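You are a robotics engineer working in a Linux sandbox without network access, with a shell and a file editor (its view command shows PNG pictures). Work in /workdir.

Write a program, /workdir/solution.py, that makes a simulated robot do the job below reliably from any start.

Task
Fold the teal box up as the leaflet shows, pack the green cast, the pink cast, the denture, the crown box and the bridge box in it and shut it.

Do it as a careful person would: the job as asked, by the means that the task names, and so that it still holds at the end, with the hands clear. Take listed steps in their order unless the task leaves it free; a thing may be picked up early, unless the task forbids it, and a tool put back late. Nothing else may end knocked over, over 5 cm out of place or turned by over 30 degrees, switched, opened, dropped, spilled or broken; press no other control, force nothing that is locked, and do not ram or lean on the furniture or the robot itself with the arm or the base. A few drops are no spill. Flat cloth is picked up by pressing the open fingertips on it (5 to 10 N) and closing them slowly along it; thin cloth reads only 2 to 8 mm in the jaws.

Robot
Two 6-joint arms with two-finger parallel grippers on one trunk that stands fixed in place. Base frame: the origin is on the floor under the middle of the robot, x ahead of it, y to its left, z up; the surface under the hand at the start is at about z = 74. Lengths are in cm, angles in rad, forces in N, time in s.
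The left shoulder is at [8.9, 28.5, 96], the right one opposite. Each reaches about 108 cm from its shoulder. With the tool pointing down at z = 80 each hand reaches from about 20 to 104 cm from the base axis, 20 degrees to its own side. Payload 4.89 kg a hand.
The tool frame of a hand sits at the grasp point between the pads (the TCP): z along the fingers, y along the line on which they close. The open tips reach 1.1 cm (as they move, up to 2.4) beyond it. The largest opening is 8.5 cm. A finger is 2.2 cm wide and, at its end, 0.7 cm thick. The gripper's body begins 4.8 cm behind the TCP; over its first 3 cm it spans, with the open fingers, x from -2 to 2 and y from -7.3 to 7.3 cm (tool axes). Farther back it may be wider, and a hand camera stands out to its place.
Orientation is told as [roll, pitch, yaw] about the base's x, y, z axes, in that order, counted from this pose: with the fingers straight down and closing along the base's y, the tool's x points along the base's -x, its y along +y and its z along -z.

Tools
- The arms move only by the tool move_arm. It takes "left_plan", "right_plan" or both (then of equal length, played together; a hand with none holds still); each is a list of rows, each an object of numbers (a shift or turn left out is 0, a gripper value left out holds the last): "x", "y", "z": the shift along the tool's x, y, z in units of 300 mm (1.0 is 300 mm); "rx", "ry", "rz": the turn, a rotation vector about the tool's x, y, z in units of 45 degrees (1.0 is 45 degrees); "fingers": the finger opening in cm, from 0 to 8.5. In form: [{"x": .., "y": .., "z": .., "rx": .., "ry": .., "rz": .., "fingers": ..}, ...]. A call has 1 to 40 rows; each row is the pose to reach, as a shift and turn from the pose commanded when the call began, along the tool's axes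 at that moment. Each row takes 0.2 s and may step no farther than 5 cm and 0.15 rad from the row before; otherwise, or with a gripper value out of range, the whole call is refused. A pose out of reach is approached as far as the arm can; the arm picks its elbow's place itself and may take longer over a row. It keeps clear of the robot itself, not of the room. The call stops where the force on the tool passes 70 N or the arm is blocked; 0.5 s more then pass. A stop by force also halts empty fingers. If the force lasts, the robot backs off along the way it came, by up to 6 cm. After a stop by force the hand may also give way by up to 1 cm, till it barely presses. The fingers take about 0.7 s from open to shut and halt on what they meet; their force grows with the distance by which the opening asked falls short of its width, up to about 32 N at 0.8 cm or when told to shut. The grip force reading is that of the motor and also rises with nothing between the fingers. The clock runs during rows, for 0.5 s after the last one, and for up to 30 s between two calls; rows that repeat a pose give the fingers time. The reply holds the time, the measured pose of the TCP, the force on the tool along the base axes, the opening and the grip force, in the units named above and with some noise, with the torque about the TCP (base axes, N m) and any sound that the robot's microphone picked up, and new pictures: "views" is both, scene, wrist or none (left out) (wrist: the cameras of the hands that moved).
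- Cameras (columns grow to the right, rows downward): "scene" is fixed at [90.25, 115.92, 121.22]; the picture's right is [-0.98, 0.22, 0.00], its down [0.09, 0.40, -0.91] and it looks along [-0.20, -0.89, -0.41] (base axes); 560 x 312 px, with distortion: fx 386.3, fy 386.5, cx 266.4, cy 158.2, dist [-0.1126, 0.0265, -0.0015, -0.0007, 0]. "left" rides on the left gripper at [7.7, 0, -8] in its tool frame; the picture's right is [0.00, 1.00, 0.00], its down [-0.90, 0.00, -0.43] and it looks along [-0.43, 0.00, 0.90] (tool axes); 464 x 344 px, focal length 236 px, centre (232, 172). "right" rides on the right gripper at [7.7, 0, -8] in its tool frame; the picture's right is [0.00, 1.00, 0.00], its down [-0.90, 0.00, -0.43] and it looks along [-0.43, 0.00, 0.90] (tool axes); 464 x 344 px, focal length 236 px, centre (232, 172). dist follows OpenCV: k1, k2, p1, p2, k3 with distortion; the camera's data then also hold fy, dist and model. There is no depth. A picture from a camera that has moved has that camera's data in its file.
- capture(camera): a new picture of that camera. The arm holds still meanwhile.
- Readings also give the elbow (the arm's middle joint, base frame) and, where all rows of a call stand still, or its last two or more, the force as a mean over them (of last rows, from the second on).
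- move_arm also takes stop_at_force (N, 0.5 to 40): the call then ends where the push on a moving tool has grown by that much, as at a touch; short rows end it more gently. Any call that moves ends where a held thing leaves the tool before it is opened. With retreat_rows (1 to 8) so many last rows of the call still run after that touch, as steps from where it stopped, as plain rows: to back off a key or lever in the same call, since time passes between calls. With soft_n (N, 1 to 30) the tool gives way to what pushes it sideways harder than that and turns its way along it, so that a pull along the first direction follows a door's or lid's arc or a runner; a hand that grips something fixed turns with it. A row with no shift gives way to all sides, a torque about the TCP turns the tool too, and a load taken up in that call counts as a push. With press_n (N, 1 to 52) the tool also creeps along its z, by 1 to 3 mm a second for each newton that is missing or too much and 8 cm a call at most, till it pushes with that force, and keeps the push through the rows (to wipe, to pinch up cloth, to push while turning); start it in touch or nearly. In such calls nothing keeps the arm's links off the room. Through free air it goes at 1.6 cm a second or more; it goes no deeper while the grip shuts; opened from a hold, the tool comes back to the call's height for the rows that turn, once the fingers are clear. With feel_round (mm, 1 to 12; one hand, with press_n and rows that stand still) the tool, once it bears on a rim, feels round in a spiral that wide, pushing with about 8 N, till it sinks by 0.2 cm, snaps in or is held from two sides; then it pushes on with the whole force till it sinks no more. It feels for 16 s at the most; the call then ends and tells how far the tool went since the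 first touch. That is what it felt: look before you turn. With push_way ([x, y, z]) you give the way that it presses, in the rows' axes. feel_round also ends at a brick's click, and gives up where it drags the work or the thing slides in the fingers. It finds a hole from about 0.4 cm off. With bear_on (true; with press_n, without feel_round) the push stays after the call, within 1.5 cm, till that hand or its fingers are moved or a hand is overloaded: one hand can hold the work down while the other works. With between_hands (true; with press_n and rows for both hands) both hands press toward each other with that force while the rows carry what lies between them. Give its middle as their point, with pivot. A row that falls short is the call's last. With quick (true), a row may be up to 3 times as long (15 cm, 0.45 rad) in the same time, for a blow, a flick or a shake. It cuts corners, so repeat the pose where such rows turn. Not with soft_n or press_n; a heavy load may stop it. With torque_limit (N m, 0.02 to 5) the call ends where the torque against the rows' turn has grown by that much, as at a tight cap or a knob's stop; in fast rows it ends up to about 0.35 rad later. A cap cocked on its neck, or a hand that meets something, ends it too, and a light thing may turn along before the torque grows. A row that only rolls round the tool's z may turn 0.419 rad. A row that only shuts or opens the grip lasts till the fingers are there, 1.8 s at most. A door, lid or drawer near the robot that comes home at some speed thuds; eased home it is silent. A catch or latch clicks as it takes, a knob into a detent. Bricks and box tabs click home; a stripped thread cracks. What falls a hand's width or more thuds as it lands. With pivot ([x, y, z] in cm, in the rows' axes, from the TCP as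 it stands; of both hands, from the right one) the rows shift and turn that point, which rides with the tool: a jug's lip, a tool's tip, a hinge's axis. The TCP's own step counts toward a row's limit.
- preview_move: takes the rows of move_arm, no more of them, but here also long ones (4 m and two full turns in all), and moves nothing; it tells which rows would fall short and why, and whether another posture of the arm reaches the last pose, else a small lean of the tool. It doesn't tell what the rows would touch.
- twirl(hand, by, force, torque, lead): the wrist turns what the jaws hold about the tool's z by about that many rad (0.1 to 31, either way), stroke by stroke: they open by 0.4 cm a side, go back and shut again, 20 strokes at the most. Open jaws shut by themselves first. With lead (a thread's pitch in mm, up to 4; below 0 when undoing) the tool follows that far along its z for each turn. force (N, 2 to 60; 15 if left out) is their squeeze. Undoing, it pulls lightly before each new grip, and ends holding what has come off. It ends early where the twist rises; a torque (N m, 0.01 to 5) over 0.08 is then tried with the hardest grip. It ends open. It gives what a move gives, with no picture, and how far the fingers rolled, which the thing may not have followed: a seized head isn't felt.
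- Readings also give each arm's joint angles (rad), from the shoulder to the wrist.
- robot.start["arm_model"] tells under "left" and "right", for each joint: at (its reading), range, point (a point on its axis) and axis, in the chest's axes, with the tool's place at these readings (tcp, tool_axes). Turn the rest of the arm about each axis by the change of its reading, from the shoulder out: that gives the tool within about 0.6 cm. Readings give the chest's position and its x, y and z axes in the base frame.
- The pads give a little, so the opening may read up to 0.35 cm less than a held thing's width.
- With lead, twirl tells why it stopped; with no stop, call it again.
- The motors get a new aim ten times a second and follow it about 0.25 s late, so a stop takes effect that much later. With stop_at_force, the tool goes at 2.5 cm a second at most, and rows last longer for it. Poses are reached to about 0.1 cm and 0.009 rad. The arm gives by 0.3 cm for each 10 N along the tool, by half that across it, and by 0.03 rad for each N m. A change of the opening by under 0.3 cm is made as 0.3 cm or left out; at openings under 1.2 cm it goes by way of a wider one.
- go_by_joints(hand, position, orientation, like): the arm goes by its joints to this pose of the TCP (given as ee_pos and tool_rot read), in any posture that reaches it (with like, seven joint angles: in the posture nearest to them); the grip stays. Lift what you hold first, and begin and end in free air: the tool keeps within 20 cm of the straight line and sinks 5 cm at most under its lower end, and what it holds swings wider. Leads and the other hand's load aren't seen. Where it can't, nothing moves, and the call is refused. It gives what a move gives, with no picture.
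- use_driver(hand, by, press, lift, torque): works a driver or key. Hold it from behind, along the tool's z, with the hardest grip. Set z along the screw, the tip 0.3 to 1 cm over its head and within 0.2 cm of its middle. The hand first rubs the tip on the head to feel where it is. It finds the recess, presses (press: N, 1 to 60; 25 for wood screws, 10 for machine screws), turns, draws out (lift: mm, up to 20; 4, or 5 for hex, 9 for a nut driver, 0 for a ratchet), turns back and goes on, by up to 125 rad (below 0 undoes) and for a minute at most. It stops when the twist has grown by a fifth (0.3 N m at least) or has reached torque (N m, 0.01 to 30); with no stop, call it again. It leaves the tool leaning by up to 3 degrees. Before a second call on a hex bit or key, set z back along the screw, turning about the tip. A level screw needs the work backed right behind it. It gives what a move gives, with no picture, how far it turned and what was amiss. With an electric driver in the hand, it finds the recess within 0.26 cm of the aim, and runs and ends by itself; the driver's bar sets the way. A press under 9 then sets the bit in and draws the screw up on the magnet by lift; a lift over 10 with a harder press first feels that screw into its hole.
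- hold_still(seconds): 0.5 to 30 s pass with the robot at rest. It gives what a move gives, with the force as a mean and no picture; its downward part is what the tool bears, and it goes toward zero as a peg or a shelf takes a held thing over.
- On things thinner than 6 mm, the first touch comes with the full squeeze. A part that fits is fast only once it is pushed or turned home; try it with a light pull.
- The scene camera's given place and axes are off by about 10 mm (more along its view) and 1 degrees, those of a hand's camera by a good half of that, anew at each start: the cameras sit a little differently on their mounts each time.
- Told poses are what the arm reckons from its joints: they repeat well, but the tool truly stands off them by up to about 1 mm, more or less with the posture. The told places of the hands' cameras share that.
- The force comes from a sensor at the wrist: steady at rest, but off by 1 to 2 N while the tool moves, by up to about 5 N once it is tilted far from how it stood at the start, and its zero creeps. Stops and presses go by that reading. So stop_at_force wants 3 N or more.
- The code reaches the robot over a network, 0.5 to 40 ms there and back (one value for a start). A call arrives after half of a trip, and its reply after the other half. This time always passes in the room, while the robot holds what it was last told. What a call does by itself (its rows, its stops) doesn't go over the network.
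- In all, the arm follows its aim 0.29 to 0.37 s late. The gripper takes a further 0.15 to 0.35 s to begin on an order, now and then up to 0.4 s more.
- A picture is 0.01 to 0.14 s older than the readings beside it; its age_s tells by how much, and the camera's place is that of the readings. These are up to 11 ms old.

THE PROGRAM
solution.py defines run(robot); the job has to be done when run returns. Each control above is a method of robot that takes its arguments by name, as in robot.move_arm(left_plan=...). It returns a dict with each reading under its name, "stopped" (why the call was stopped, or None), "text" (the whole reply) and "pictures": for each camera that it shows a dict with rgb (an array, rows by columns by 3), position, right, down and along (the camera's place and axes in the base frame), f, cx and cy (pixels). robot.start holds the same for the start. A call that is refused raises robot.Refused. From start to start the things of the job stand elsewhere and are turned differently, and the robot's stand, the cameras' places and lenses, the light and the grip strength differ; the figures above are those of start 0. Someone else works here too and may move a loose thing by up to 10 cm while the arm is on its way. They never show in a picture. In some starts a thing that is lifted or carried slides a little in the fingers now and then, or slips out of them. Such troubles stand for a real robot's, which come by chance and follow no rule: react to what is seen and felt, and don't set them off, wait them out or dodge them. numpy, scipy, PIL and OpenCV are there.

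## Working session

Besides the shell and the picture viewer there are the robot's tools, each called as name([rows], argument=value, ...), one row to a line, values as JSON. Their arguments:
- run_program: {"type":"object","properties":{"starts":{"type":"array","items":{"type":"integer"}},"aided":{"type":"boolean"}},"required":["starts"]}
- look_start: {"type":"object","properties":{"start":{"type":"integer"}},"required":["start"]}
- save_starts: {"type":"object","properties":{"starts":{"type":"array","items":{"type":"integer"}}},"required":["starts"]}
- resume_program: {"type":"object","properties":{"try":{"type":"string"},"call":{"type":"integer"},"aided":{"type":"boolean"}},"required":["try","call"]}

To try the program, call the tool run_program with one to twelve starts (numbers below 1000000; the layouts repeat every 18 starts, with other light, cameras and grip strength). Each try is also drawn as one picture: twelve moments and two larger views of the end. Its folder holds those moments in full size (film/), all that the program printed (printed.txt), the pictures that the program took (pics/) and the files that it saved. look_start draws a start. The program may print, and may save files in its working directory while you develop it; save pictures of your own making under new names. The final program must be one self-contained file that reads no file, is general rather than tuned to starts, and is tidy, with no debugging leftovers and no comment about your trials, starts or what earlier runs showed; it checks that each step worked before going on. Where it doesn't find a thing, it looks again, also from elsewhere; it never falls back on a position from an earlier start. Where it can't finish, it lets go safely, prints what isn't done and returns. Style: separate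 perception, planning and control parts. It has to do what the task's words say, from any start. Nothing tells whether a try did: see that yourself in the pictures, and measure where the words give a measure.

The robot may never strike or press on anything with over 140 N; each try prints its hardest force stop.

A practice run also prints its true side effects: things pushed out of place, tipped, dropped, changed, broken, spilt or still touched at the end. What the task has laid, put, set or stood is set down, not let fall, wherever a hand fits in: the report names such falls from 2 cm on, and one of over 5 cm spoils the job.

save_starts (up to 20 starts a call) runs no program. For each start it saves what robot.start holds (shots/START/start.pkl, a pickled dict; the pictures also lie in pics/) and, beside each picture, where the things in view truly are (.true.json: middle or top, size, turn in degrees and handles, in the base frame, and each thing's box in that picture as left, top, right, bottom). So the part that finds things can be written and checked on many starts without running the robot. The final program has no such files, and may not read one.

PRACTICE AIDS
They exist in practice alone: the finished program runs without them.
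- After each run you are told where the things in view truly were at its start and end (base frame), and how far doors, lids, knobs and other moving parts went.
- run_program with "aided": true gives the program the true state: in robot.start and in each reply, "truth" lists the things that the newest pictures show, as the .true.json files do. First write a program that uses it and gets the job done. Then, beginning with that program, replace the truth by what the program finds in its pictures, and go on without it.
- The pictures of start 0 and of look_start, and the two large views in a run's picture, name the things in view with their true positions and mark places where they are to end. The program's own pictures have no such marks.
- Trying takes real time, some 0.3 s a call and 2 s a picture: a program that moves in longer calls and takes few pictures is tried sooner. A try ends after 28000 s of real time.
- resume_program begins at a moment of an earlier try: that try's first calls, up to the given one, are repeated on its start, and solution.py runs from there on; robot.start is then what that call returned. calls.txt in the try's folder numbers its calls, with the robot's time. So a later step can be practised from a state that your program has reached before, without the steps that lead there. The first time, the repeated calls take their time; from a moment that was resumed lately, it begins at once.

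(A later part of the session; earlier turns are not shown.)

```bash
cd /workdir; sed -n 1,330p dev/src/c_planning.py
```

```text
# ======================================================================================
# Planning
# ======================================================================================
# A way is a list of waypoints; a waypoint is (tool pose, finger gap).  The ways for folding
# and shutting are given in the box frame.


def placed(frame, way):
    return [(frame @ tool, gap) for tool, gap in way]


def beside(waypoint, x, y, z):
    return shifted(waypoint[0], vec(x, y, z)), waypoint[1]


def above(waypoint, height):
    return beside(waypoint, 0, 0, height)


def backed_off(waypoint, distance):
    return waypoint[0] @ pose((0, 0, -distance)), waypoint[1]


def half_turned(waypoint):
    return waypoint[0] @ pose(rotation=turn(Z, 180)), waypoint[1]


# ---- Getting about ----

UPRIGHT_REACH = 87.0
TRAVEL_HEIGHT = TABLE + 27
TWIST_RANGE = {"left": (-153, 182), "right": (-181, 150)}


def homeward(hand, point):
    return (ARM_BASE[hand] - point) * (1, 1, 0)


def stretch(hand, point):
    return np.linalg.norm(homeward(hand, point))


def posture(hand, tool):
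    """A tool pose as seven numbers: its place, its tilt and its twist, both counted from home.

    The tilt is a rotation vector; the twist is zero when the camera is on the side of the arm's base.
    """
    axes = turn(Z, -bearing(homeward(hand, tool[:3, 3]))) @ tool[:3, :3]
    axis = np.cross(-Z, axes[:, 2])
    tilt = axis / max(np.linalg.norm(axis), 1e-9) * np.arctan2(np.linalg.norm(axis), -axes[2, 2])
    middle = np.mean(TWIST_RANGE[hand])
    twist = wrap(bearing(rotation_of(-tilt) @ axes[:, 0]) - middle) + middle
    return np.concatenate([tool[:3, 3], tilt, [twist]])


def tool_from_posture(hand, values):
    place, tilt, twist = values[:3], values[3:6], values[6]
    return pose(place, turn(Z, bearing(homeward(hand, place))) @ rotation_of(tilt) @ tool_axes(heading(twist)))


def twist_room(hand, tool):
    """How far the wrist is from the nearer end of its turn."""
    (least, most), twist = TWIST_RANGE[hand], posture(hand, tool)[6]
    return min(twist - least, most - twist)


def plan_swing(hand, start, goal, gap=None):
    """A straight way on which the wrist turns the way round that its joint allows."""
    a, b = posture(hand, start), posture(hand, goal)
    return [(tool_from_posture(hand, a + share * (b - a)), gap)
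            for share in steps(0, 1, 1 / (1 + abs(b - a)[6] // 50))[1:]]


def plan_travel(hand, start, goal, gap=None):
    """A way to a pose that passes over whatever stands on the table."""
    def lifted(tool):
        home, rise = homeward(hand, tool[:3, 3]), excess(TRAVEL_HEIGHT, tool[2, 3])
        return shifted(tool, rise * Z + unit(home) * min(rise, excess(np.linalg.norm(home), 80)))

    if np.linalg.norm((goal - start)[:2, 3]) < 12 and np.linalg.norm(turn_between(start, goal)) < 0.5:
        return [(goal, gap)]
    return [(lifted(start), None)] + plan_swing(hand, lifted(start), lifted(goal), gap) + [(goal, gap)]


def plan_view(hand, target, distance, twist=0.0, lean=0.0):
    """The tool pose from which the hand's camera sees a point, clear of the fingers."""
    home = unit(homeward(hand, target))
    axes = tool_axes(turn(Z, twist) @ home, lean, home)
    return tool_at(target, axes, CAMERA_PLACE + distance * vec(-0.15, 0, 0.99))


def plan_scan(hand, aside=0.0):
    """Views of the part of the table that lies before a hand; another aside gives other views."""
    looks = {"right": ((42, -5, 52, -35, 0), (66, -22, 50, -15, 5), (92, -5, 58, -15, 32)),
             "left": ((58, 25, 52, 15, 0), (85, 35, 50, 0, 12), (106, 55, 50, 0, 32))}[hand]
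    return [plan_view(hand, vec(x - 4 * abs(aside), y + 10 * aside, TABLE), distance, twist + 50 * aside, lean)
            for x, y, distance, twist, lean in looks]


def plan_blank_views(hand, blank):
    """Two views of the whole blank, with the camera turned about."""
    middle = apply(blank.frame, (0, 5, 0))
    lean = np.interp(stretch(hand, middle), (60, 85, 110), (0, 22, 42))
    return [plan_view(hand, middle, 48, twist, lean) for twist in (-80, 70)]


def plan_rest(hand):
    return pose((40, -SIDE[hand] * 52, TABLE + 38), tool_axes(-X))


def plan_standby(hand):
    """Above and beside the box, with all of it in the camera's view."""
    return pose((SIDE[hand] * 17, 2, 25), tool_axes(SIDE[hand] * X)), WIDE_OPEN


# ---- Picking up a flat panel ----

SCOOP_LEAN = 30.0


@dataclass(frozen=True)
class Edge:
    """A free edge of the flat blank at which a panel is picked up.

    Both fingers end up under the panel, or astride it.
    """
    middle: tuple
    outward: tuple
    gap: float
    lift: float
    astride: bool = False


def side_edge(hand):
    return Edge((SIDE[hand] * 15.05, 0.0), (SIDE[hand], 0), WIDE_OPEN, 0.6)


FRONT_EDGE = Edge((0.0, -19.5), (0, -1), 5.0, 0.9)
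WING_EDGE = Edge((-13.65, 23.0), (-1, 0), 4.6, 0.9, astride=True)


def edge_pose(edge, lifter, bearer, lean=0.0):
    """Both fingertips beside an edge, each given as (way in past the edge, height)."""
    outward = vec(*edge.outward, 0)
    along = np.cross(-Z, outward)
    half = edge.gap / 2 + PAD_THICKNESS / 2
    tips = (bearer, lifter) if edge.astride else (lifter, bearer)
    a, b = (vec(*edge.middle, height) - inward * outward + s * half * along
            for s, (inward, height) in zip((1, -1), tips))
    y = unit(a - b)
    z = tool_axes(outward, lean)[:, 2]
    z = unit(z - y * (z @ y))
    axes = np.column_stack([np.cross(y, z), y, z])
    return tool_at((a + b) / 2, axes, (-FINGER_HALF_WIDTH, 0, tip_reach(edge.gap))), edge.gap


def plan_bite(edge, bite):
    """One fingertip on the table, pushed against the edge by this much."""
    return edge_pose(edge, (bite, 0.0), (bite - 0.5, 0.0))


def plan_scoop(edge, bite):
    """One fingertip lifts the edge a little by friction; the other one gets under it."""
    clear = bite - 0.5
    lifted, waiting, under = (bite + 0.05, edge.lift), (clear, 0.0), (bite + 0.05, 0.0)
    then, last = ((clear - 0.2, 1.0), (clear - 0.4, 1.3)) if edge.astride else ((clear, 0.6), (bite, 1.15))
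    return ([edge_pose(edge, (bite + 0.02, edge.lift / 2), waiting)] + [edge_pose(edge, lifted, waiting)] * 4
            + [edge_pose(edge, lifted, under)] * 3
            + [edge_pose(edge, (clear, edge.lift), under)] * 3
            + [edge_pose(edge, then, (bite + 0.15, 0.6), SCOOP_LEAN / 2),
               edge_pose(edge, last, (bite + 0.35, 1.15), SCOOP_LEAN)])


# ---- Folding ----

def plan_hold(hand, x, y, lean=0.0, toward=None, gap=WIDE_OPEN):
    """The fingertips on the box's floor."""
    axes = tool_axes(SIDE[hand] * X, lean, toward)
    return tips_against(vec(x, y, CARD), Z, axes, gap), gap


FRONT_HOLD = plan_hold("left", -3.5, 5.5, 25, unit((-1, 1, 0)), 0.0)


def carry_panel(name, edge, angles, lean, overlap):
    """The fingers' sides bear a panel's edge; once it is steep, their tips push its outer face."""
    frame = panel_pose(name, angles)
    axes = tool_axes(vec(*edge.outward, 0), lean)
    corner = apply(frame, vec(*edge.middle, 0))
    down_the_face, normal = frame[:3, :3] @ -vec(*edge.outward, 0), frame[:3, :3] @ -Z
    along = axes[:, 2] if axes[:, 2] @ normal > 0 and normal[2] < 0 else down_the_face
    return tool_at(corner + overlap * along, axes, (-FINGER_HALF_WIDTH, 0, tip_reach(edge.gap))), edge.gap


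def push_panel(name, angles, point, axes, gap):
    """The fingertips against the outer face of a panel, at a point given in the flat blank."""
    frame = panel_pose(name, angles)
    return tips_against(apply(frame, vec(*point, 0)), frame[:3, :3] @ -Z, axes, gap), gap


def plan_side(hand, first, last):
    name, edge, s = f"{hand} side", side_edge(hand), SIDE[hand]
    way = []
    for angle in steps(first, last, 8):
        if angle < 100:
            overlap = np.interp(angle, (20, 50, 100), (0.7, 1.1, 0.8))
            way.append(carry_panel(name, edge, {name: angle}, SCOOP_LEAN, overlap))
        else:
            axes = tool_axes(s * X, np.interp(angle, (100, 150), (SCOOP_LEAN, 5)))
            way.append(push_panel(name, {name: angle}, (s * 13.9, 0), axes, edge.gap))
    return way


def plan_ear(hand, end, first, last):
    """The shut fingers push an ear round its upright crease."""
    s, e = SIDE[hand], -1 if end == "front" else 1
    name = f"{hand} {end} ear"
    axes = tool_axes(s * X, 10, unit(vec(s, e, 0)))
    return [push_panel(name, {f"{hand} side": np.interp(angle, (70, 130), (90, 88)), name: angle},
                       (s * 11.7, e * 11.7), axes, 0.0) for angle in steps(first, last, 10)]


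def front_angles(total):
    """How the three creases of the front share a turn of the inner wall that is pushed at its end.

    While the inner wall presses the ears down, the front wall is drawn out a little, so that
    the sides can come upright behind it.
    """
    marks = (0, 35, 102, 117, 150, 172, 190, 210, 240, 255, 270)
    wall = np.interp(total, marks, (0, 15, 90, 90, 90, 89, 89, 90, 90, 90, 90))
    top = np.interp(total, marks, (0, 10, 6, 14, 46, 69, 86, 96, 96, 94, 90))
    return {"front wall": wall, "wall top": top, "inner wall": total - wall - top}


def plan_front(first, last):
    """The fingers raise the front wall by the inner wall's edge."""
    return [carry_panel("inner wall", FRONT_EDGE, front_angles(total), SCOOP_LEAN,
                        np.interp(total, (20, 60, 100), (1.0, 1.6, 1.0))) for total in steps(first, last, 6)]


def plan_roll(first, last):
    """One finger rolls the inner wall over while the other one backs the front wall."""
    way = []
    for total in steps(first, last, 5):
        frame = panel_pose("inner wall", front_angles(total))
        reach = np.interp(total, (100, 150, 185, 215, 245), (18.5, 17.9, 17.6, 18.1, 18.9))
        point, normal = apply(frame, vec(0, -reach, 0)), frame[:3, :3] @ -Z
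        axes = tool_axes(X, np.interp(total, (120, 180), (SCOOP_LEAN, 0)), -Y)
        inward = -axes[:, 1]
        corners = [-0.35 * inward, 0.35 * inward, 0.95 * inward - 0.65 * axes[:, 2]]
        tip = point + normal * max(-corner @ normal for corner in corners) - 0.35 * inward
        gap = 5.0 if total < 205 else tip[1] + np.interp(total, (205, 235), (9.4, 8.4))
        way.append((tool_at(tip, axes, (0, -gap / 2, tip_reach(gap))), gap))
    return way


def astride_front(gap, height):
    """One finger against the outside of the front wall, the other one in the box."""
    return tips_at(vec(0, max(gap, 0.95) / 2 - 8.35, height), tool_axes(X), max(gap, 1.0)), gap


def on_wall_top(x, lean=0.0):
    return tips_against(vec(x, -7.75, 5.8), Z, tool_axes(X, lean, -Y), 0.0), 0.0


def plan_raise_lid(first, last):
    """The rear finger bears the left wing, and with it the lid and the back wall."""
    way, gap = [], WING_EDGE.gap
    for angle in steps(first, last, 6):
        edge = apply(panel_pose("left wing", {"back wall": angle}), vec(-13.65, 25.0, 0))
        axes = turn(Z, np.interp(angle, (25, 50), (-14, 0))) @ tool_axes(-X, SCOOP_LEAN)
        overlap = np.interp(angle, (6, 25, 60), (0.9, 1.8, 2.8))
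        way.append((tool_at(edge, axes, (-FINGER_HALF_WIDTH, gap / 2, tip_reach(gap) - overlap)), gap))
    return way


UPRIGHT = {"back wall": 86, "lid": 4}


def pinch_panel(name, angles, tip, slant, camera, gap):
    """The fingers astride a panel, from the flap's end, their tips at a point of the flat blank."""
    z = -turn(Z, -slant) @ Y
    x = camera * np.cross(-z, Z)
    axes = np.column_stack([x, np.cross(z, x), z])
    return panel_pose(name, angles) @ tips_at(vec(*tip, CARD / 2), axes, CARD), gap


def pinch_wing(hand, angle, gap=0.0, lid=UPRIGHT):
    s = SIDE[hand]
    return pinch_panel(f"{hand} wing", {**lid, f"{hand} wing": angle}, (s * 11.6, 23.3), s * 25, s, gap)


def pinch_flap(angles, gap=0.0):
    return pinch_panel("flap", angles, (-3.0, 29.7), -10, -1, gap)


def plan_flap(start, first, last):
    """The pinching fingers turn the flap and let the back wall settle where it is out of the way."""
    return [pinch_flap({"flap": angle,
                        "back wall": np.interp(angle, (0, 45), (start["back wall"], 42)),
                        "lid": np.interp(angle, (0, 45), (start["lid"], 8))}) for angle in steps(first, last, 8)]


# ---- Shutting ----

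def lid_angles(total):
    return {"back wall": min(total, 89), "lid": max(0, total - 89)}


def plan_sweep(first, last):
    """The open fingers stand behind the lid's far crease and bring it up and over."""
    way, gap = [], 4.0
    for total in steps(first, last, 8):
        crease = apply(panel_pose("lid", lid_angles(total)), vec(-3.5, 28.85, 0))
        axes = tool_axes(-Y, np.interp(total, (30, 70, 100, 130), (28, 5, -4, -10)), Y)
        if total < 95:
            way.append((tool_at(crease, axes, (FINGER_HALF_WIDTH + 0.1, 0, tip_reach(gap) - 1.8)), gap))
        else:
            way.append(push_panel("lid", lid_angles(total), (-3.5, 27.4), axes, gap))
    return way


def cup_crease(name, lid, place, reach, depth, fold, slant=0.0):
    """One fingertip on the outer face of a panel, the other on that of the panel it hangs from.

    The wrist slants along the crease toward the flap's end, or toward the right side.
    """
    panel = PANELS[name]
    outward = vec(*panel.outward, 0)
    along = np.abs(np.cross(outward, Z))
```

```bash
cd /workdir; sed -n 331,620p dev/src/c_planning.py
```

```text
    crease = vec(*panel.crease, 0) * (1 - along) + place * along
    on_parent = crease - reach * outward
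    on_panel = (crease + (depth * cos(fold) + CARD / 2 * sin(fold)) * outward
                + (depth * sin(fold) + CARD / 2 * (1 - cos(fold))) * Z)
    inward = np.cross(np.cross(outward, Z), unit(on_panel - on_parent))
    z, x = cos(slant) * inward - sin(slant) * along, sin(slant) * inward + cos(slant) * along
    gap = np.linalg.norm(on_panel - on_parent)
    local = tool_at((on_panel + on_parent) / 2, np.column_stack([x, np.cross(z, x), z]),
                    (FINGER_HALF_WIDTH * np.sign(slant), 0, tip_reach(gap)))
    return panel_pose(panel.parent, lid_angles(89 + lid)) @ local, gap


def cup_wing(hand, lid, fold):
    return cup_crease(f"{hand} wing", lid, 24.8, 4.0, 2.6, fold, 42)


def cup_flap(lid, fold):
    return cup_crease("flap", lid, 1.0, 4.0, 2.3, fold)


def cup_back(lid):
    return half_turned(cup_crease("lid", lid, -3.0, 2.5, 3.0, lid - 4))


# ---- Where to work, and how to get the blank there ----

BLANK_MIDDLE = vec(0, 6.8, 0)
BLANK_OUTLINE = hull([corner for panel in PANELS.values() for corner in panel.outline])
BLANK_RIM = at_height(outline_samples(BLANK_OUTLINE, 3.0)[0], 0.0)
SCOOP_SITES = at_height(both_halves([(16, -5.5), (16, 5.5), (3.5, -20.5)]) + ((-14.5, 20), (-14.5, 26)), 0.0)
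HAND_ROOM = at_height([(33, -4), (31, 6), (27, 13), (9, 39), (-3, 42)], 0.0)


def spread(poses, points):
    """Points of the box frame in the base frame, for each row (x, y, yaw) of poses."""
    poses = np.asarray(poses, float)[..., None, :]
    moved = (points[:, :2] @ (1, 1j)) * np.exp(1j * np.radians(poses[..., 2])) + poses[..., :2] @ (1, 1j)
    return np.stack([moved.real, moved.imag], axis=-1)


def grid_of(*axes):
    return np.stack(np.meshgrid(*axes), axis=-1).reshape(-1, len(axes))


def choose_work_place(bench):
    """The place at which both hands reach all creases, on the table and clear of the leaflet."""
    poses = grid_of(steps(44, 64, 1), steps(-10, 24, 1), steps(-78, -42, 2))

    def distance(hand, x, y):
        return np.linalg.norm(spread(poses, np.array([(x, y)]))[:, 0] - ARM_BASE[hand][:2], axis=1)

    cost = (excess(distance("left", -3.5, 35), 77) ** 3 + excess(distance("right", 20, -3), 62) ** 3
            + excess(37, distance("left", -25, 0)) ** 3
            + 6 * excess(clearance(bench.top, spread(poses, SCOOP_SITES)).max(axis=1), -1.5) ** 2
            + 10 * excess(2, clearance(bench.leaflet, spread(poses, np.vstack([BLANK_RIM, HAND_ROOM]))).min(axis=1)) ** 2
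            + 0.01 * ((poses - (53, 5, -62)) ** 2).sum(axis=1))
    return Box(*poses[cost.argmin()])


def blank_at(middle, yaw):
    x, y, _ = middle - turn(Z, yaw) @ BLANK_MIDDLE
    return Box(x, y, yaw)


def blank_between(a, b, share):
    """The blank part of the way from one place to another, turning about its middle."""
    first, last = apply(a.frame, BLANK_MIDDLE), apply(b.frame, BLANK_MIDDLE)
    return blank_at(first + share * (last - first), a.yaw + share * wrap(b.yaw - a.yaw))


def blank_sweep(route):
    return [blank_between(a, b, share) for a, b in zip(route, route[1:]) for share in steps(0, 1, 0.1)]


def plan_blank_route(blank, goal, bench):
    """Places for the blank: it is slid to where it has room, turned there and slid to its goal."""
    def route(middle):
        return [blank, blank_at(middle, blank.yaw), blank_at(middle, goal.yaw), goal]

    def cost(middle):
        poses = np.array([(box.x, box.y, box.yaw) for box in blank_sweep(route(middle))])
        rim, middles = spread(poses, BLANK_RIM), spread(poses, BLANK_MIDDLE[None])[:, 0]
        return (20 * (excess(2, clearance(bench.leaflet, rim).min(axis=1)) ** 2).sum()
                + 0.05 * (excess(clearance(bench.top, rim).max(axis=1), 2) ** 2).sum()
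                + 20 * (excess(clearance(bench.top, middles), -14) ** 2).sum()
                + np.linalg.norm(np.diff(middles, axis=0), axis=1).sum()
                + 0.1 * np.linalg.norm(middle - target) + excess(stretch("right", middle), 86) ** 2)

    target = apply(goal.frame, BLANK_MIDDLE)
    return route(min(target + at_height(grid_of(steps(-12, 15, 3), steps(-9, 21, 3)), 0.0), key=cost))


def plan_press_points(blank, goal):
    """Where the hands press on the blank to slide it: both, if both reach, else the nearer one."""
    halfway = blank_between(blank, goal, 0.5)
    middle = apply(halfway.frame, (0, 3, 0))
    home = unit(sum(unit(homeward(hand, middle)) for hand in SIDE))

    def pressing(hand, sideways):
        outward = SIDE[hand] * np.cross(Z, home)
        axes = tool_axes(unit(homeward(hand, middle)), 1.0 * sideways, outward)
        return inverse(halfway.frame) @ tips_against(middle + sideways * outward + CARD * Z, Z, axes, 4.0), 4.0

    both = {hand: pressing(hand, 11.0) for hand in SIDE}
    if all(stretch(hand, (box.frame @ both[hand][0])[:3, 3]) < 82 for hand in SIDE for box in (blank, goal)):
        return both
    nearer = min(SIDE, key=lambda hand: stretch(hand, middle))
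    return {nearer: pressing(nearer, 0.0)}


# ---- Carrying things ----

THING_RADIUS = 3.7
TILTED_REACH = 104.0


@dataclass(frozen=True)
class Obstacle:
    """What a carried thing has to pass over, if it comes nearer to it than the margin."""
    outline: np.ndarray
    height: float
    margin: float


def box_obstacles(box):
    if not box.angles:
        return [Obstacle(hull(apply(box.frame, BLANK_RIM)), CARD, 6.0)]
    body, lid = (hull(apply(box.frame, at_height(both_halves([(x, near), (x, far)]), 0.0)))
                 for x, near, far in ((9.8, -8.3, 14), (13, 17, 33)))
    return [Obstacle(body, 5.9, 7.0), Obstacle(lid, 23.0, 10.5)]


def list_obstacles(box, bench, others):
    return (box_obstacles(box) + [Obstacle(bench.leaflet, 45.0, 5.0)]
            + [Obstacle(hull(thing.corners), 2.6, 6.5) for thing in others])


def work_clearance(points, route):
    """How far points keep from where the blank is going to be and from the hands that fold it."""
    room = hull(apply(route[-1].frame, np.vstack([BLANK_RIM * 1.15, at_height([(21, -3), (21, 3)], 0.0)])))
    return np.min([clearance(room, points)]
                  + [clearance(hull(apply(box.frame, BLANK_RIM)), points) for box in blank_sweep(route)], axis=0)


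def is_in_the_way(thing, route):
    now = clearance(hull(apply(route[0].frame, BLANK_RIM)), thing.place) if len(route) > 1 else np.inf
    return work_clearance(thing.place, route) < min(THING_RADIUS + 1, now - 0.3)


def is_at_hand(thing, box):
    """Whether the right hand can bring a thing to the box without passing the lid."""
    x, y, _ = apply(inverse(box.frame), thing.place)
    return stretch("right", thing.place) < UPRIGHT_REACH and (x > 15 or y < 10)


def choose_spot(hand, route, bench, others):
    """A free spot in the right hand's reach; that hand leaves the nearer ones to the left hand."""
    spots = at_height(grid_of(steps(25, 110, 1.0), steps(-60, 60, 1.0)), TABLE)
    spots = spots[clearance(bench.top, spots) < -THING_RADIUS]
    left, right = (np.linalg.norm(homeward(side, spots), axis=1) for side in SIDE)
    lacks = [excess(clearance(bench.top, spots), -7), excess(8, clearance(bench.leaflet, spots)),
             2 * excess(THING_RADIUS + 2, work_clearance(spots, route)),
             excess(right, UPRIGHT_REACH - 5), excess(38, right),
             excess(20, apply(inverse(route[-1].frame), spots)[:, 0])]
    lacks += [excess(11, np.linalg.norm(spots - thing.place, axis=1)) for thing in others]
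    if hand == "left":
        under_the_hand = spots + 9 * homeward(hand, spots) / left[:, None]
        lacks += [excess(11, np.linalg.norm(under_the_hand - thing.place, axis=1)) for thing in others]
        lacks += [2 * excess(left, TILTED_REACH - 3)]
    return spots[(10 * np.sum(np.square(lacks), axis=0) + (left if hand == "left" else np.abs(left - 101))).argmin()]


@dataclass(frozen=True)
class Transfer:
    """The tool poses at which a hand takes a thing and sets it down, and the width it should feel."""
    hand: str
    take: np.ndarray
    leave: np.ndarray
    width: float
    tolerance: float = 0.9


def crowding(tool, gap, others):
    """How far the open fingers would cut into other things, with a little room to spare."""
    fingers = apply(tool, at_height(grid_of((-1.1, 0, 1.1), (-gap / 2 - 1.3, -gap / 2, gap / 2, gap / 2 + 1.3)), 0))
    return sum(excess(0.3, clearance(hull(thing.corners), fingers).min()) for thing in others)


def plan_upright_transfer(hand, thing, goals, grips, others):
    """The easiest way to bring a thing to one of some frames with the fingers upright, or None."""
    options = []
    for grip in grips:
        for spin in range(0, 360, KINDS[thing.name].symmetry):
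            for camera in (-90, 90):
                local = tips_at(vec(0, grip.offset, grip.height), tool_axes(heading(grip.across + camera)), grip.width)
                take = thing.frame @ flat_pose(0, 0, 0, spin) @ local
                for rank, goal in enumerate(goals):
                    room = min(twist_room(hand, take), twist_room(hand, goal @ local))
                    crowded = crowding(take, grip.width + 1.5, others)
                    if room > 0 and crowded < 0.6:
                        cost = 200 * crowded + 40 * (rank + grips.index(grip)) - min(room, 90)
                        options.append((cost, Transfer(hand, take, goal @ local, grip.width)))
    return min(options, key=lambda option: option[0])[1] if options else None


def plan_tilted_transfer(hand, thing, spot):
    """The hand, stretched out with its camera on top, draws a far thing in."""
    farthest = max(stretch(hand, thing.place), stretch(hand, spot))
    lean = np.interp(farthest, (UPRIGHT_REACH, TILTED_REACH), (30, 52))
    short = min(excess(stretch(hand, thing.place), TILTED_REACH + 1), 1.5)

    def grasp(point):
        home = unit(homeward(hand, point))
        axes = tool_axes(turn(Z, -SIDE[hand] * 176) @ home, lean, home)
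        return tips_at(point + (short - 0.4) * home + (0.4 + FINGER_HALF_WIDTH * sin(lean)) * Z, axes, 6.0)

    return Transfer(hand, grasp(thing.place), grasp(spot), 6.1, 2.6)


def packed_frame(name, box):
    x, y, yaw = KINDS[name].place
    return box.frame @ flat_pose(x, y, CARD, yaw)


def lies_on(thing, box):
    """Whether a thing stands on the card rather than on the table."""
    on_blank = not box.angles and clearance(hull(apply(box.frame, BLANK_RIM)), thing.place) < 0
    return on_blank or is_inside(thing, box)


def is_inside(thing, box):
    return bool(box.angles) and np.all(np.abs(apply(inverse(box.frame), thing.place)[:2]) < (9.5, 8.0))


def is_packed(thing, box):
    return is_inside(thing, box)


def plan_parking(thing, route, bench, others):
    """A transfer to a free spot, if possible turned as the thing is to lie in the box."""
    hand = "right" if stretch("right", thing.place) < UPRIGHT_REACH else "left"
    spot = choose_spot(hand, route, bench, others)
    if max(stretch(hand, thing.place), stretch(hand, spot)) > UPRIGHT_REACH:
        return plan_tilted_transfer(hand, thing, spot)
    yaw = yaw_of(packed_frame(thing.name, route[-1]))
    goals = [flat_pose(*spot, yaw + change) for change in (0, 50, -50)]
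    return plan_upright_transfer(hand, thing, goals, KINDS[thing.name].grips, others)


def plan_packing(thing, box, others):
    """The transfer to a thing's place in the box; None if it has to be set down elsewhere first."""
    if not is_at_hand(thing, box):
        return None
    return plan_upright_transfer("right", thing, [packed_frame(thing.name, box)], KINDS[thing.name].grips[:1], others)


def plan_carry(transfer, bench, obstacles):
    """A low way over the table from where a thing is taken to above where it is set down."""
    first, last = transfer.take[:3, 3], transfer.leave[:3, 3]
    shares = steps(0, 1, 1 / 15)[:, None]

    def track(via):
        points = np.vstack([first + shares * (via - first), via + shares[1:] * (last - via)])
        heights = np.max([np.where(clearance(o.outline, points) < o.margin, o.height, 0) for o in obstacles], axis=0)
        return points, maximum_filter1d(heights, 3) + 1.5

    def cost(via):
        points, heights = track(via)
        lengths = np.linalg.norm(np.diff(points, axis=0), axis=1)
        risks = 1 + 0.05 * heights ** 2 + excess(clearance(bench.top, points), -6) ** 2
        return lengths @ risks[1:] + excess(stretch(transfer.hand, via), stretch(transfer.hand, first)) ** 2

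    middle = (first + last) / 2
    points, heights = track(min(middle + at_height(grid_of(steps(-30, 30, 5), steps(-30, 30, 5)), 0.0), key=cost))
    travelled = np.cumsum(np.linalg.norm(np.diff(points, axis=0, prepend=points[:1]), axis=1))
    a, b = posture(transfer.hand, transfer.take), posture(transfer.hand, transfer.leave)
    floor = min(first[2], last[2])
    way = [tool_from_posture(transfer.hand, np.concatenate([point[:2], [floor + height], (a + share * (b - a))[3:]]))
           for point, height, share in zip(points, heights, travelled / max(travelled[-1], 1e-6))]
    return [(tool, None) for tool in way]
```

```bash
cd /workdir; cat dev/src/d_control.py dev/src/e_lookout.py
```

```text
# ======================================================================================
# Control
# ======================================================================================

TOOL_DOWN = np.diag([-1.0, 1.0, -1.0])
FAST, CARRYING, SLOW, GENTLE = 4.5, 3.0, 1.5, 0.6
MOST_ROWS = 40
GIVE = 0.03


class Hands:
    """Moves the two hands through absolute waypoints: (pose, finger gap), either may be None."""

    def __init__(self, robot):
        self.robot = robot
        self.reply, self.clicks = robot.start, 0
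        self.aim = {hand: self.where(hand) for hand in SIDE}
        self.gap = {hand: min(self.opening(hand), WIDE_OPEN) for hand in SIDE}

    def where(self, hand):
        rotation = Rotation.from_euler("xyz", self.reply[f"{hand}_tool_rot"]).as_matrix()
        return pose(self.reply[f"{hand}_ee_pos"], rotation @ TOOL_DOWN)

    def force(self, hand):
        return np.array(self.reply[f"{hand}_force"], float)

    def opening(self, hand):
        return float(self.reply[f"{hand}_finger_gap"])

    def joints(self, hand):
        return np.array(self.reply[f"{hand}_joint angles"], float)

    def _sample(self, ways, step):
        """Cuts the hands' ways into rows that reach their n-th waypoints together."""
        rows = {hand: [] for hand in ways}
        now = {hand: (self.aim[hand], self.gap[hand]) for hand in ways}
        turn_step = min(0.14, 0.14 * step)
        for index in range(max(len(way) for way in ways.values())):
            goals, count = {}, 1
            for hand, way in ways.items():
                goal, gap = way[min(index, len(way) - 1)]
                goal = now[hand][0] if goal is None else goal
                goals[hand] = (goal, now[hand][1] if gap is None else gap)
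                count = max(count, np.linalg.norm((goal - now[hand][0])[:3, 3]) / step,
                            np.linalg.norm(turn_between(now[hand][0], goal)) / turn_step)
            count = int(np.ceil(count - 1e-6))
            for hand, (goal, gap) in goals.items():
                rows[hand] += [(blend(now[hand][0], goal, k / count), gap) for k in range(1, count + 1)]
            now = goals
        return rows

    def _plan(self, hand, rows):
        plan = []
        for goal, gap in rows:
            change = inverse(self.aim[hand]) @ goal
            values = [*change[:3, 3] / 30, *turn_between(np.eye(4), change) / (np.pi / 4), gap]
            plan.append(dict(zip(("x", "y", "z", "rx", "ry", "rz", "fingers"), map(float, values))))
        return plan

    def _call(self, rows, **options):
        plans = {f"{hand}_plan": self._plan(hand, part) for hand, part in rows.items()}
        self.reply = self.robot.move_arm(**plans, **options)
        self.clicks += str(self.reply.get("heard")).count("click")
        for hand, part in rows.items():
            self.aim[hand], self.gap[hand] = part[-1]

    def _settle(self, hand, free):
        """Keeps the record of the commanded pose true; tells whether the hand arrived."""
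        actual = self.where(hand)
        off = np.linalg.norm((actual - self.aim[hand])[:3, 3])
        askew = np.linalg.norm(turn_between(actual, self.aim[hand]))
        arrived = off < 2.0 and askew < 0.08 and not self.reply["stopped"]
        if not arrived:
            self.aim[hand] = actual
        elif free:
            self.aim[hand] = blend(self.aim[hand], actual, 1.0 if off > 0.15 or askew > 0.012 else 0.3)
        return arrived

    def follow(self, ways, step=FAST, free=True, carrying=False, **options):
        """Runs the ways of one or both hands; tells whether they got to their ends."""
        rows = self._sample(ways, step)
        while all(rows.values()):
            self._call({hand: part[:MOST_ROWS] for hand, part in rows.items()}, **options)
            parted = re.search(r"row (\d+).*left the tool", self.reply["stopped"] or "")
            last = all(len(part) <= MOST_ROWS for part in rows.values())
            arrived = all([self._settle(hand, free and last) for hand in rows])
            if parted and not carrying:
                done = int(parted.group(1)) - 1
                rows = self._sample({hand: part[done:] for hand, part in rows.items()}, step)
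            elif arrived:
                rows = {hand: part[MOST_ROWS:] for hand, part in rows.items()}
            else:
                return False
        return True

    def move(self, hand, way, step=FAST, free=True, **options):
        if not self.follow({hand: way}, step, free, **options):
            raise Failure(f"the {hand} hand did not get through ({self.reply['stopped']})")

    def move_both(self, ways, step=FAST, free=True):
        if not self.follow(ways, step, free):
            raise Failure(f"the hands did not get through ({self.reply['stopped']})")

    def work(self, hand, way, step=SLOW):
        """A move in touch with the work."""
        self.move(hand, way, step, free=False)

    def creep(self, ways, newtons=8.0):
        """Moves slowly and stops at a touch; tells whether the way was free."""
        return self.follow(ways, SLOW, free=False, stop_at_force=newtons)

    def travel(self, hand, goal, gap=None):
        self.move(hand, plan_travel(hand, self.aim[hand], goal, gap))

    def lift(self, hand, height):
        self.move(hand, [(shifted(self.aim[hand], height * Z), None)])

    def set_gap(self, hand, gap):
        self.work(hand, [(None, gap)] * 5)

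    def press(self, hand, newtons, **options):
        """Presses straight down with a set force."""
        down = self.aim[hand][:3, :3].T @ -Z
        self._call({hand: [(self.aim[hand], self.gap[hand])] * 5},
                   press_n=newtons, push_way=[float(v) for v in down], **options)
        if self.reply["stopped"]:
            self.aim[hand] = self.where(hand)
            raise Failure(f"the {hand} hand could not press ({self.reply['stopped']})")
        sunk = self.where(hand)[2, 3] - GIVE * newtons - self.aim[hand][2, 3]
        self.aim[hand] = shifted(self.aim[hand], sunk * Z)

    def release(self):
        """Both hands loosen their grip and back away along their fingers."""
        for hand in SIDE:
            here = (self.where(hand), min(self.opening(hand) + 1.5, WIDE_OPEN))
            self.follow({hand: [here] * 4 + [backed_off(here, 6)]}, SLOW)

    def wait(self, seconds):
        self.reply = self.robot.hold_still(seconds=seconds)

    def picture(self, camera):
        return self.robot.capture(camera=camera)["pictures"][camera]
class Lookout:
    """Points the hands' cameras and keeps what they have shown."""

    def __init__(self, hands):
        self.hands = hands
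        self.mounts = {hand: np.zeros(6) for hand in SIDE}
        self.sightings = []
        self.box = self.bench = None
        self.things = {}

    def view(self, hand):
        picture = self.hands.picture(hand)
        return View(hand, picture, self.hands.where(hand), self.hands.opening(hand), self.mounts)

    def give_room(self, hand):
        """Takes the other hand out of this one's way."""
        other = OTHER[hand]
        if np.linalg.norm((self.hands.aim[other] - plan_rest(other))[:3, 3]) > 3:
            self.hands.travel(other, plan_rest(other), WIDE_OPEN)

    def views_from(self, hand, tools):
        self.give_room(hand)
        views = []
        for tool in tools:
            self.hands.follow({hand: plan_travel(hand, self.hands.aim[hand], tool, WIDE_OPEN)})
            views.append(self.view(hand))
        return views

    def others(self, name):
        return [thing for thing in self.things.values() if thing.name != name]

    # ---- The scene as a whole ----

    def survey(self):
        """Finds the blank, the table, the leaflet and the things, and how the cameras sit."""
        views = []
        for aside in (0, -1, 1):
            for hand in ("right", "left"):
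                views += self.views_from(hand, plan_scan(hand, aside))
            self.box = find_blank(views)
            if self.box:
                break
        else:
            raise Failure("the teal blank was not found")
        for hand in SIDE:
            views += self.views_from(hand, plan_blank_views(hand, self.box))
        self.box = find_blank(views)
        self.calibrate(views)
        self.bench = Bench(find_table(views, self.box), find_leaflet(views, self.box))
        for name in KINDS:
            self.spot(name, views) or self.search(name)

    def calibrate(self, views):
        self.sightings.append((fit_box(views, self.box), views))
        self.box = calibrate(self.mounts, self.sightings)[-1]

    # ---- The things ----

    def spot(self, name, views):
        """Looks for a thing in some views; tells whether it was there."""
        packed = [thing for thing in self.others(name) if is_inside(thing, self.box)]
        for thing in find_things(views, name, TABLE, packed):
            in_reach = min(stretch(hand, thing.place) for hand in SIDE) < TILTED_REACH + 12
            if thing.misfit < 0.6 and in_reach and clearance(self.bench.top, thing.place) < 2:
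                if lies_on(thing, self.box):
                    thing = min(find_things(views, name, TABLE + CARD, packed) or [thing],
                                key=lambda other: np.linalg.norm(other.place - thing.place))
                self.things[name] = thing
                return True
        return False

    def search(self, name):
        """Looks round where a thing was last, and then all over the table."""
        if name in self.things:
            place = self.things[name].place
            hand = "right" if stretch("right", place) < UPRIGHT_REACH else "left"
            lean = np.interp(stretch(hand, place), (70, 105), (0, 30))
            for distance, twist in ((42, 0), (36, 70), (36, -70)):
                if self.spot(name, self.views_from(hand, [plan_view(hand, place, distance, twist, lean)])):
                    return
        for aside in (-1, 1, 0):
            for hand in ("right", "left"):
                if self.spot(name, self.views_from(hand, plan_scan(hand, aside))):
                    return
        raise Failure(f"the {name} was not found")

    # ---- The box ----

    def follow_blank(self, hands, expected):
        views = [self.view(hand) for hand in hands]
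        self.box = fit_box(views, search_box(views, expected, 12, 30))

    def look_at_box(self, ranges=None):
        """Both cameras look at the box; the creases named may stand anywhere in their ranges."""
        ranges = ranges or {}
        views = [self.view(hand) for hand in SIDE]
        box = self.box
        for name, (least, most) in [*ranges.items()] * 2:
            box = search_angle(views, box, name, steps(least, most, 6))
        self.box = fit_box(views, search_box(views, box, 2, 5), tuple(ranges))
        return views
```

```bash
cd /workdir; cat dev/src/f_job.py
```

```text
# ======================================================================================
# The job
# ======================================================================================

class Carrier:
    """Takes the things from place to place."""

    HOVER = 11.0

    def __init__(self, hands, lookout):
        self.hands, self.lookout = hands, lookout

    def park(self, name, route):
        def plan(thing):
            return plan_parking(thing, route, self.lookout.bench, self.lookout.others(name))

        for _ in range(5):
            if self.bring(name, plan):
                return
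        raise Failure(f"the {name} could not be set aside")

    def pack(self, name):
        def plan(thing):
            return plan_packing(thing, self.lookout.box, self.lookout.others(name))

        for _ in range(6):
            if is_packed(self.lookout.things[name], self.lookout.box):
                return
            if plan(self.lookout.things[name]) is None:
                self.park(name, [self.lookout.box])
            self.bring(name, plan)
        raise Failure(f"the {name} could not be packed")

    def bring(self, name, plan):
        """Takes a thing and sets it down as planned; tells whether that worked."""
        transfer = self.approach(name, plan)
        if transfer is None:
            return False
        arrived = self.take(transfer) and self.carry(name, transfer) and self.set_down(transfer)
        self.let_go(transfer)
        if arrived:
            moved = transfer.leave @ inverse(transfer.take) @ self.lookout.things[name].frame
            self.lookout.things[name] = Thing(name, *moved[:3, 3], yaw_of(moved))
        self.look_for(name, transfer.hand)
        return arrived

    def look_for(self, name, hand):
        if not self.lookout.spot(name, [self.lookout.view(hand)]):
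            self.lookout.search(name)

    def approach(self, name, plan):
        """Gets a hand over a thing and sees from there that it is still in its place."""
        hands, looked_from = self.hands, None
        for _ in range(6):
            transfer = plan(self.lookout.things[name])
            if transfer is None:
                return None
            hand, (hover, _) = transfer.hand, backed_off((transfer.take, None), self.HOVER)
            if looked_from == hand and is_near(hands.aim[hand], hover):
                return transfer
            self.lookout.give_room(hand)
            hands.travel(hand, hover, WIDE_OPEN)
            self.look_for(name, hand)
            looked_from = hand
        return None

    def holds(self, transfer):
        return abs(self.hands.opening(transfer.hand) - transfer.width) < transfer.tolerance

    def take(self, transfer):
        hands, hand = self.hands, transfer.hand
        around = (transfer.take, min(transfer.width + 2.4, WIDE_OPEN))
        hands.move(hand, [backed_off(around, 7), backed_off(around, 4), backed_off(around, 4)])
        if not hands.creep({hand: [around]}):
            return False
        hands.set_gap(hand, 0.0)
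        return self.holds(transfer)

    def carry(self, name, transfer):
        lookout = self.lookout
        way = plan_carry(transfer, lookout.bench, list_obstacles(lookout.box, lookout.bench, lookout.others(name)))
        self.hands.follow({transfer.hand: way}, CARRYING, carrying=True)
        return is_near(self.hands.where(transfer.hand), way[-1][0]) and self.hands.opening(transfer.hand) > 1.5

    def set_down(self, transfer):
        hands, hand = self.hands, transfer.hand
        hands.creep({hand: [(shifted(transfer.leave, -0.3 * Z), None)]}, 3.5)
        hands.aim[hand] = hands.where(hand)
        return hands.opening(hand) > 1.5

    def let_go(self, transfer):
        hands, hand = self.hands, transfer.hand
        hands.set_gap(hand, min(max(hands.opening(hand), transfer.width) + 0.8, WIDE_OPEN))
        here = (hands.aim[hand], None)
        hands.move(hand, [backed_off(here, 7), (backed_off(here, self.HOVER)[0], WIDE_OPEN)] + [(None, None)] * 2)


class Slider:
    """Slides the flat blank over the table under pressing fingertips."""

    HOVER = 26.0

    def __init__(self, hands, lookout):
        self.hands, self.lookout = hands, lookout

    def slide(self, goal, slack):
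        """Brings the blank to a place, stage by stage, to within some cm and twice as many degrees."""
        for _ in range(10):
            blank = self.lookout.box
            to_turn = abs(wrap(goal.yaw - blank.yaw))
            if np.hypot(goal.x - blank.x, goal.y - blank.y) < slack and to_turn < 2 * slack:
                return
            self.stage(blank, blank_between(blank, goal, 1 / np.ceil(max(to_turn, 1) / 50)))
        raise Failure("the blank could not be slid to the work place")

    def stage(self, blank, goal):
        hands, lookout = self.hands, self.lookout
        points = plan_press_points(blank, goal)

        def ways(box, *heights):
            return {hand: placed(box.frame, [above(point, z) for z in heights]) for hand, point in points.items()}

        if len(points) == 1:
            lookout.give_room(*points)
        hands.move_both({hand: plan_travel(hand, hands.aim[hand], *way[0])
                         for hand, way in ways(blank, self.HOVER).items()})
        lookout.follow_blank(points, blank)
        if not is_near(lookout.box.frame, blank.frame):
            return
        blank = lookout.box
        hands.move_both(ways(blank, 4))
        if hands.creep(ways(blank, 0.3)):
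            boxes = [blank_between(blank, goal, share) for share in steps(0, 1, 0.1)]
            hands.move_both({hand: [ways(box, -0.4)[hand][0] for box in boxes[:1] * 3 + boxes + boxes[-1:]]
                             for hand in points}, SLOW, free=False)
            blank = goal
        hands.move_both(ways(blank, 1), SLOW)
        hands.move_both(ways(blank, self.HOVER))
        lookout.follow_blank(points, blank)


class Folder:
    """Folds the box and shuts it; ways are given in the box frame."""

    def __init__(self, hands, lookout):
        self.hands, self.lookout = hands, lookout

    def angle(self, name):
        return self.lookout.box.angles.get(name, 0.0)

    def expect(self, angles):
        self.lookout.box = self.lookout.box.folded(angles)

    def at_box(self, ways):
        return {hand: placed(self.lookout.box.frame, way) for hand, way in ways.items()}

    def move(self, **ways):
        self.hands.move_both(self.at_box(ways))

    def work(self, step=SLOW, **ways):
        self.hands.move_both(self.at_box(ways), step, free=False)

    def go_to_standby(self):
        for hand in SIDE:
            self.hands.travel(hand, *self.at_box({hand: [plan_standby(hand)]})[hand][0])

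    def withdraw(self, first):
        """Both hands rise from the box, one after the other, and go to where they see it."""
        for hand in (first, OTHER[first]):
            self.hands.lift(hand, 3)
        self.hands.move_both({hand: [(shifted(aim, excess(TABLE + 15, aim[2, 3]) * Z), None)]
                              + self.at_box({hand: [plan_standby(hand)]})[hand] + [(None, None)]
                              for hand, aim in self.hands.aim.items()})

    def until(self, done, action, hand, ranges, task):
        """Repeats an action of a hand until a look at the box shows that it has worked."""
        for attempt in range(3):
            try:
                action(attempt)
            except Failure as trouble:
                print(f"Trouble while trying to {task}: {trouble}.")
                self.hands.release()
            self.withdraw(hand)
            self.lookout.look_at_box(ranges)
            if done():
                return
        raise Failure(f"could not {task}")

    def come_down(self, hand, start, holding, newtons):
        """One hand comes to the start of its way while the other one holds the box down."""
        holder = OTHER[hand]
        self.move(**{hand: [above(start, 13)]})
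        self.move(**{hand: [above(start, 6.5)], holder: [above(holding, 13), above(holding, 6.5)]})
        if not self.hands.creep(self.at_box({hand: [above(start, 0.3)], holder: [above(holding, 0.3)]}), 10):
            raise Failure("something is under the fingers")
        self.hands.press(holder, newtons, bear_on=True)

    def scoop(self, hand, edge, holding):
        """Feels for a flat panel's edge and gets the fingers under it."""
        self.come_down(hand, plan_bite(edge, -0.7), holding, 30)
        self.work(**{hand: [plan_bite(edge, -0.5)] * 3})
        unloaded, outward = self.hands.force(hand), self.lookout.box.frame[:3, :3] @ vec(*edge.outward, 0)
        for bite in steps(0.2, 1.2, 0.25):
            self.work(**{hand: [plan_bite(edge, bite)] * 3})
            push = (self.hands.force(hand) - unloaded) @ outward
            if push > 1.5:
                bite += (6 - push) / 20
                break
        self.work(**{hand: plan_scoop(edge, bite)})

    # ---- The steps of the leaflet ----

    def fold(self):
        self.go_to_standby()
        self.lookout.calibrate([self.lookout.view(hand) for hand in SIDE])
        for hand in ("right", "left"):
            self.fold_side(hand)
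        for hand in ("right", "left"):
            self.fold_ear(hand, "front")
        self.raise_front()
        self.lock_front()
        for hand in ("right", "left"):
            self.fold_ear(hand, "back")
        self.fold_wings()
        self.fold_flap()

    def fold_side(self, hand):
        """The side is laid almost flat on the floor, so that it springs back to upright."""
        name, holding = f"{hand} side", plan_hold(OTHER[hand], -SIDE[hand] * 4, 0, 12)

        def action(attempt):
            first = 20 if self.angle(name) < 28 else self.angle(name) - 20
            way = plan_side(hand, first, 160 + 5 * attempt)
            if self.angle(name) < 28:
                self.scoop(hand, side_edge(hand), holding)
            else:
                self.come_down(hand, beside(way[0], SIDE[hand] * 2, 0, 0), holding, 30)
            self.work(FAST, **{hand: way})
            self.hands.wait(6)
            self.work(FAST, **{hand: plan_side(hand, 152, 72)})

        self.until(lambda: self.angle(name) > 84, action, hand, {name: (0, 108)}, f"fold the {name}")

    def fold_ear(self, hand, end):
        name = f"{hand} {end} ear"
        holding = plan_hold(OTHER[hand], -SIDE[hand] * 4, 2.5 if end == "front" else -2, 10)

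        def action(_):
            way = plan_ear(hand, end, -60, 150)
            self.come_down(hand, way[0], holding, 15)
            self.work(**{hand: way})
            self.hands.wait(5)
            self.work(FAST, **{hand: plan_ear(hand, end, 140, 60)})
            self.expect({name: 86})

        self.until(lambda: self.angle(name) > 60, action, hand, {f"{hand} side": (66, 102)}, f"fold the {name}")

    def raise_front(self):
        def action(_):
            self.scoop("right", FRONT_EDGE, FRONT_HOLD)
            self.work(right=plan_front(16, 99))
            self.hands.wait(2)
            way = plan_front(94, 35)
            self.work(right=way + [beside(way[-1], 0, -3, 0)])

        self.until(lambda: self.angle("front wall") > 25, action, "right",
                   {"front wall": (0, 90), "inner wall": (0, 24)}, "raise the front wall")

    def lock_front(self):
        """Rolls the inner wall over the ears, squeezes the double wall and presses its tabs home."""
        def action(_):
            way = plan_roll(35, 250)
            start = beside(way[0], 0, -3, 0)
            self.come_down("right", start, FRONT_HOLD, 30)
            self.work(right=[start] + way[:22])
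            for index in range(22, len(way), 2):
                self.work(right=way[index:index + 2])
                if np.linalg.norm(self.hands.force("right")) > 30:
                    raise Failure("the inner wall is jammed")
            self.work(FAST, right=[astride_front(3.0, 1.7)] + [astride_front(3.0, 0.65)] * 2)
            self.work(FAST, right=[astride_front(1.9, 0.6)] * 4 + [astride_front(0.0, 0.6)] * 10)
            self.hands.set_gap("right", 3.0)
            top = on_wall_top(0)
            self.move(right=[(above(top, 1.7)[0], 3.0)] + [above(top, 1.7)] * 4 + [above(top, 0.4)])
            for newtons in (8, 15, 28):
                self.hands.press("right", newtons)
            self.hands.wait(2)
            self.expect({"wall top": 92, "inner wall": 88, **{name: 90 for name in self.lookout.box.angles
                                                              if name.endswith(("side", "ear"))}})

        self.until(lambda: abs(self.angle("front wall") - 90) < 8 and self.hands.clicks > 0, action, "right",
                   {"front wall": (30, 96)}, "lock the front wall")

    def fold_wings(self):
        """The left hand raises the lid by its left wing and holds it while the right wing is folded."""
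        holding = plan_hold("right", 3.5, -0.5, 18, gap=6)

        def twist(hand, top):
            self.work(**{hand: [pinch_wing(hand, angle) for angle in (*steps(0, top, 6), *[top] * 6)]})
            self.work(FAST, **{hand: [pinch_wing(hand, angle) for angle in steps(top, 50, 10)]})

        def action(_):
            self.scoop("left", WING_EDGE, holding)
            self.work(left=plan_raise_lid(8, 92))
            self.work(left=[pinch_wing("left", 0, 4.6)] * 2 + [pinch_wing("left", 0)] * 6)
            twist("left", 120)
            self.hands.lift("right", 4)
            astride = pinch_wing("right", 0, 4.0)
            self.move(right=[above(holding, 8), (beside(holding, 10, -2, 18)[0], 4.0),
                             beside(backed_off(astride, 7), 3, 0, 0), backed_off(astride, 6), astride])
            self.hands.set_gap("right", 0.0)
            twist("right", 112)
            astride = pinch_wing("right", 50, 3.0)
            self.work(FAST, right=[astride] * 4 + [backed_off(astride, 8), plan_standby("right")])
            leaning = [{"back wall": angle, "lid": 2} for angle in steps(80, 52, 7)]
            astride = pinch_wing("left", 50, 3.0, leaning[-1])
            self.work(left=[pinch_wing("left", 50, 0.0, lid) for lid in leaning] + [astride] * 4)
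            self.work(FAST, left=[backed_off(astride, 7)])
            self.expect({"left wing": 52, "right wing": 52})

        self.until(lambda: min(map(self.angle, ("back wall", "left wing", "right wing"))) > 30, action, "left",
                   {"back wall": (0, 72), "left wing": (0, 84), "right wing": (0, 84)}, "fold the lid's wings")

    def fold_flap(self):
        holding = plan_hold("right", 3.5, -0.5, 25, gap=6)

        def action(_):
            lid = {name: self.angle(name) for name in ("back wall", "lid")}
            astride = pinch_flap({**lid, "flap": self.angle("flap")}, 6.0)
            self.move(left=[beside(backed_off(astride, 6), -6, -4, 5), backed_off(astride, 6)],
                      right=[above(holding, 13), above(holding, 6.5)])
            self.work(right=[above(holding, 0.3)])
            self.hands.press("right", 25, bear_on=True)
            self.work(left=[astride])
            self.hands.set_gap("left", 0.0)
            way = plan_flap(lid, self.angle("flap"), 108)
            self.work(left=way + way[-1:] * 6)
            way = plan_flap(lid, 100, 50)
            astride = (way[-1][0], 3.0)
            self.work(FAST, left=way + [astride] * 4 + [backed_off(astride, 8)])

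        self.until(lambda: self.angle("flap") > 30, action, "left",
                   {"back wall": (24, 72), "flap": (0, 84)}, "fold the lid's flap")

    # ---- Shutting ----

    def shut(self):
        self.go_to_standby()
        self.lookout.look_at_box({"back wall": (24, 72)})

        def action(_):
            self.sweep_lid()
            self.tuck_wings()
            self.tuck_flap()
            self.expect({"back wall": 88, "left wing": 88, "right wing": 88, "flap": 88})

        self.until(lambda: self.angle("back wall") + self.angle("lid") > 172, action, "right",
                   {"lid": (0, 92)}, "shut the lid")

    def sweep_lid(self):
        """The left hand brings the lid over, and the right one takes hold of its right wing."""
        holding = on_wall_top(2, 32)
        way = plan_sweep(self.angle("back wall") + self.angle("lid") - 8, 128)
        self.move(left=[beside(way[0], -18, 1, 12), beside(way[0], -10, 3, 4), beside(way[0], 0, 3, 1)],
                  right=[above(holding, 8), above(holding, 2)])
        self.work(right=[above(holding, 0.3)])
        self.hands.press("right", 12, bear_on=True)
        self.work(2.5, left=way)
        self.hands.wait(3)
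        self.work(left=plan_sweep(122, 113))
        self.hands.lift("right", 3)
        hook = cup_wing("right", 20, 35)
        self.move(right=[beside(holding, 10, -3, 6), beside(hook, 9, -2, 1), beside(hook, 4, 1, 0), hook,
                         cup_wing("right", 25, 35)])

    def tuck_wings(self):
        """Both hands squeeze the wings in and lower the lid till they are between the sides."""
        behind, hook = plan_sweep(113, 113)[0], cup_wing("left", 21, 35)
        self.move(left=[beside(behind, 0, 2, 1), beside(behind, -6, 4, 4), beside(hook, -5, 3, 3),
                        beside(hook, -3, 1, 0), hook, cup_wing("left", 25, 35)])
        self.work(GENTLE, **{hand: [cup_wing(hand, 25, fold) for fold in np.repeat(steps(45, 110, 10), 2)]
                             for hand in SIDE})
        self.work(**{hand: [cup_wing(hand, lid, 110) for lid in steps(25, 68, 3)] for hand in SIDE})

    def tuck_flap(self):
        """The left hand backs the box while the right one squeezes the flap in and presses the lid home."""
        loose, back = cup_wing("left", 68, 70), cup_back(68)
        self.work(FAST, left=[loose] * 3 + [backed_off(loose, 6)])
        self.move(left=[beside(backed_off(back, 6), -3, 0, 4), backed_off(back, 3)])
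        self.work(GENTLE, left=[back])
        loose, hook = cup_wing("right", 68, 70), cup_flap(60, 38)
        self.work(FAST, right=[loose] * 3 + [backed_off(loose, 6)])
        self.move(right=[beside(backed_off(hook, 6), 3, 0, 2), backed_off(hook, 3), hook])
        self.work(GENTLE, right=[cup_flap(65, fold) for fold in np.repeat(steps(50, 118, 10), 2)])
        self.work(GENTLE, right=[cup_flap(lid, 118) for lid in steps(65, 78, 2)])
        self.work(right=[cup_flap(78, fold) for fold in steps(100, 0, 20)])
        self.work(GENTLE, right=[cup_flap(lid, 0) for lid in (83, 87, 90, 90, 90)])
        self.move(left=[backed_off(back, 6), beside(backed_off(back, 6), -10, 0, 10)])
        self.hands.wait(3)


class Job:
    """The steps of the job in their order."""

    def __init__(self, robot):
        self.hands = Hands(robot)
        self.lookout = Lookout(self.hands)
        self.carrier = Carrier(self.hands, self.lookout)
        self.folder = Folder(self.hands, self.lookout)

    def make_room(self):
        """Brings the blank to where both hands reach it, and the things to its right."""
        lookout, slider = self.lookout, Slider(self.hands, self.lookout)
        lookout.survey()
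        work_place = choose_work_place(lookout.bench)
        route = plan_blank_route(lookout.box, work_place, lookout.bench)
        self.set_aside(route, lambda thing: is_in_the_way(thing, route))
        for place, slack in zip(route[1:], (4.0, 4.0, 1.2)):
            slider.slide(place, slack)
        self.set_aside([work_place], lambda thing: is_in_the_way(thing, [work_place]) or not is_at_hand(thing, work_place))

    def set_aside(self, route, misplaced):
        for _ in range(3 * len(KINDS)):
            things = [thing for thing in self.lookout.things.values() if misplaced(thing)]
            if not things:
                return
            nearest = min(things, key=lambda thing: min(stretch(hand, thing.place) for hand in SIDE))
            self.carrier.park(nearest.name, route)
        raise Failure("there is no room to fold the box")
```

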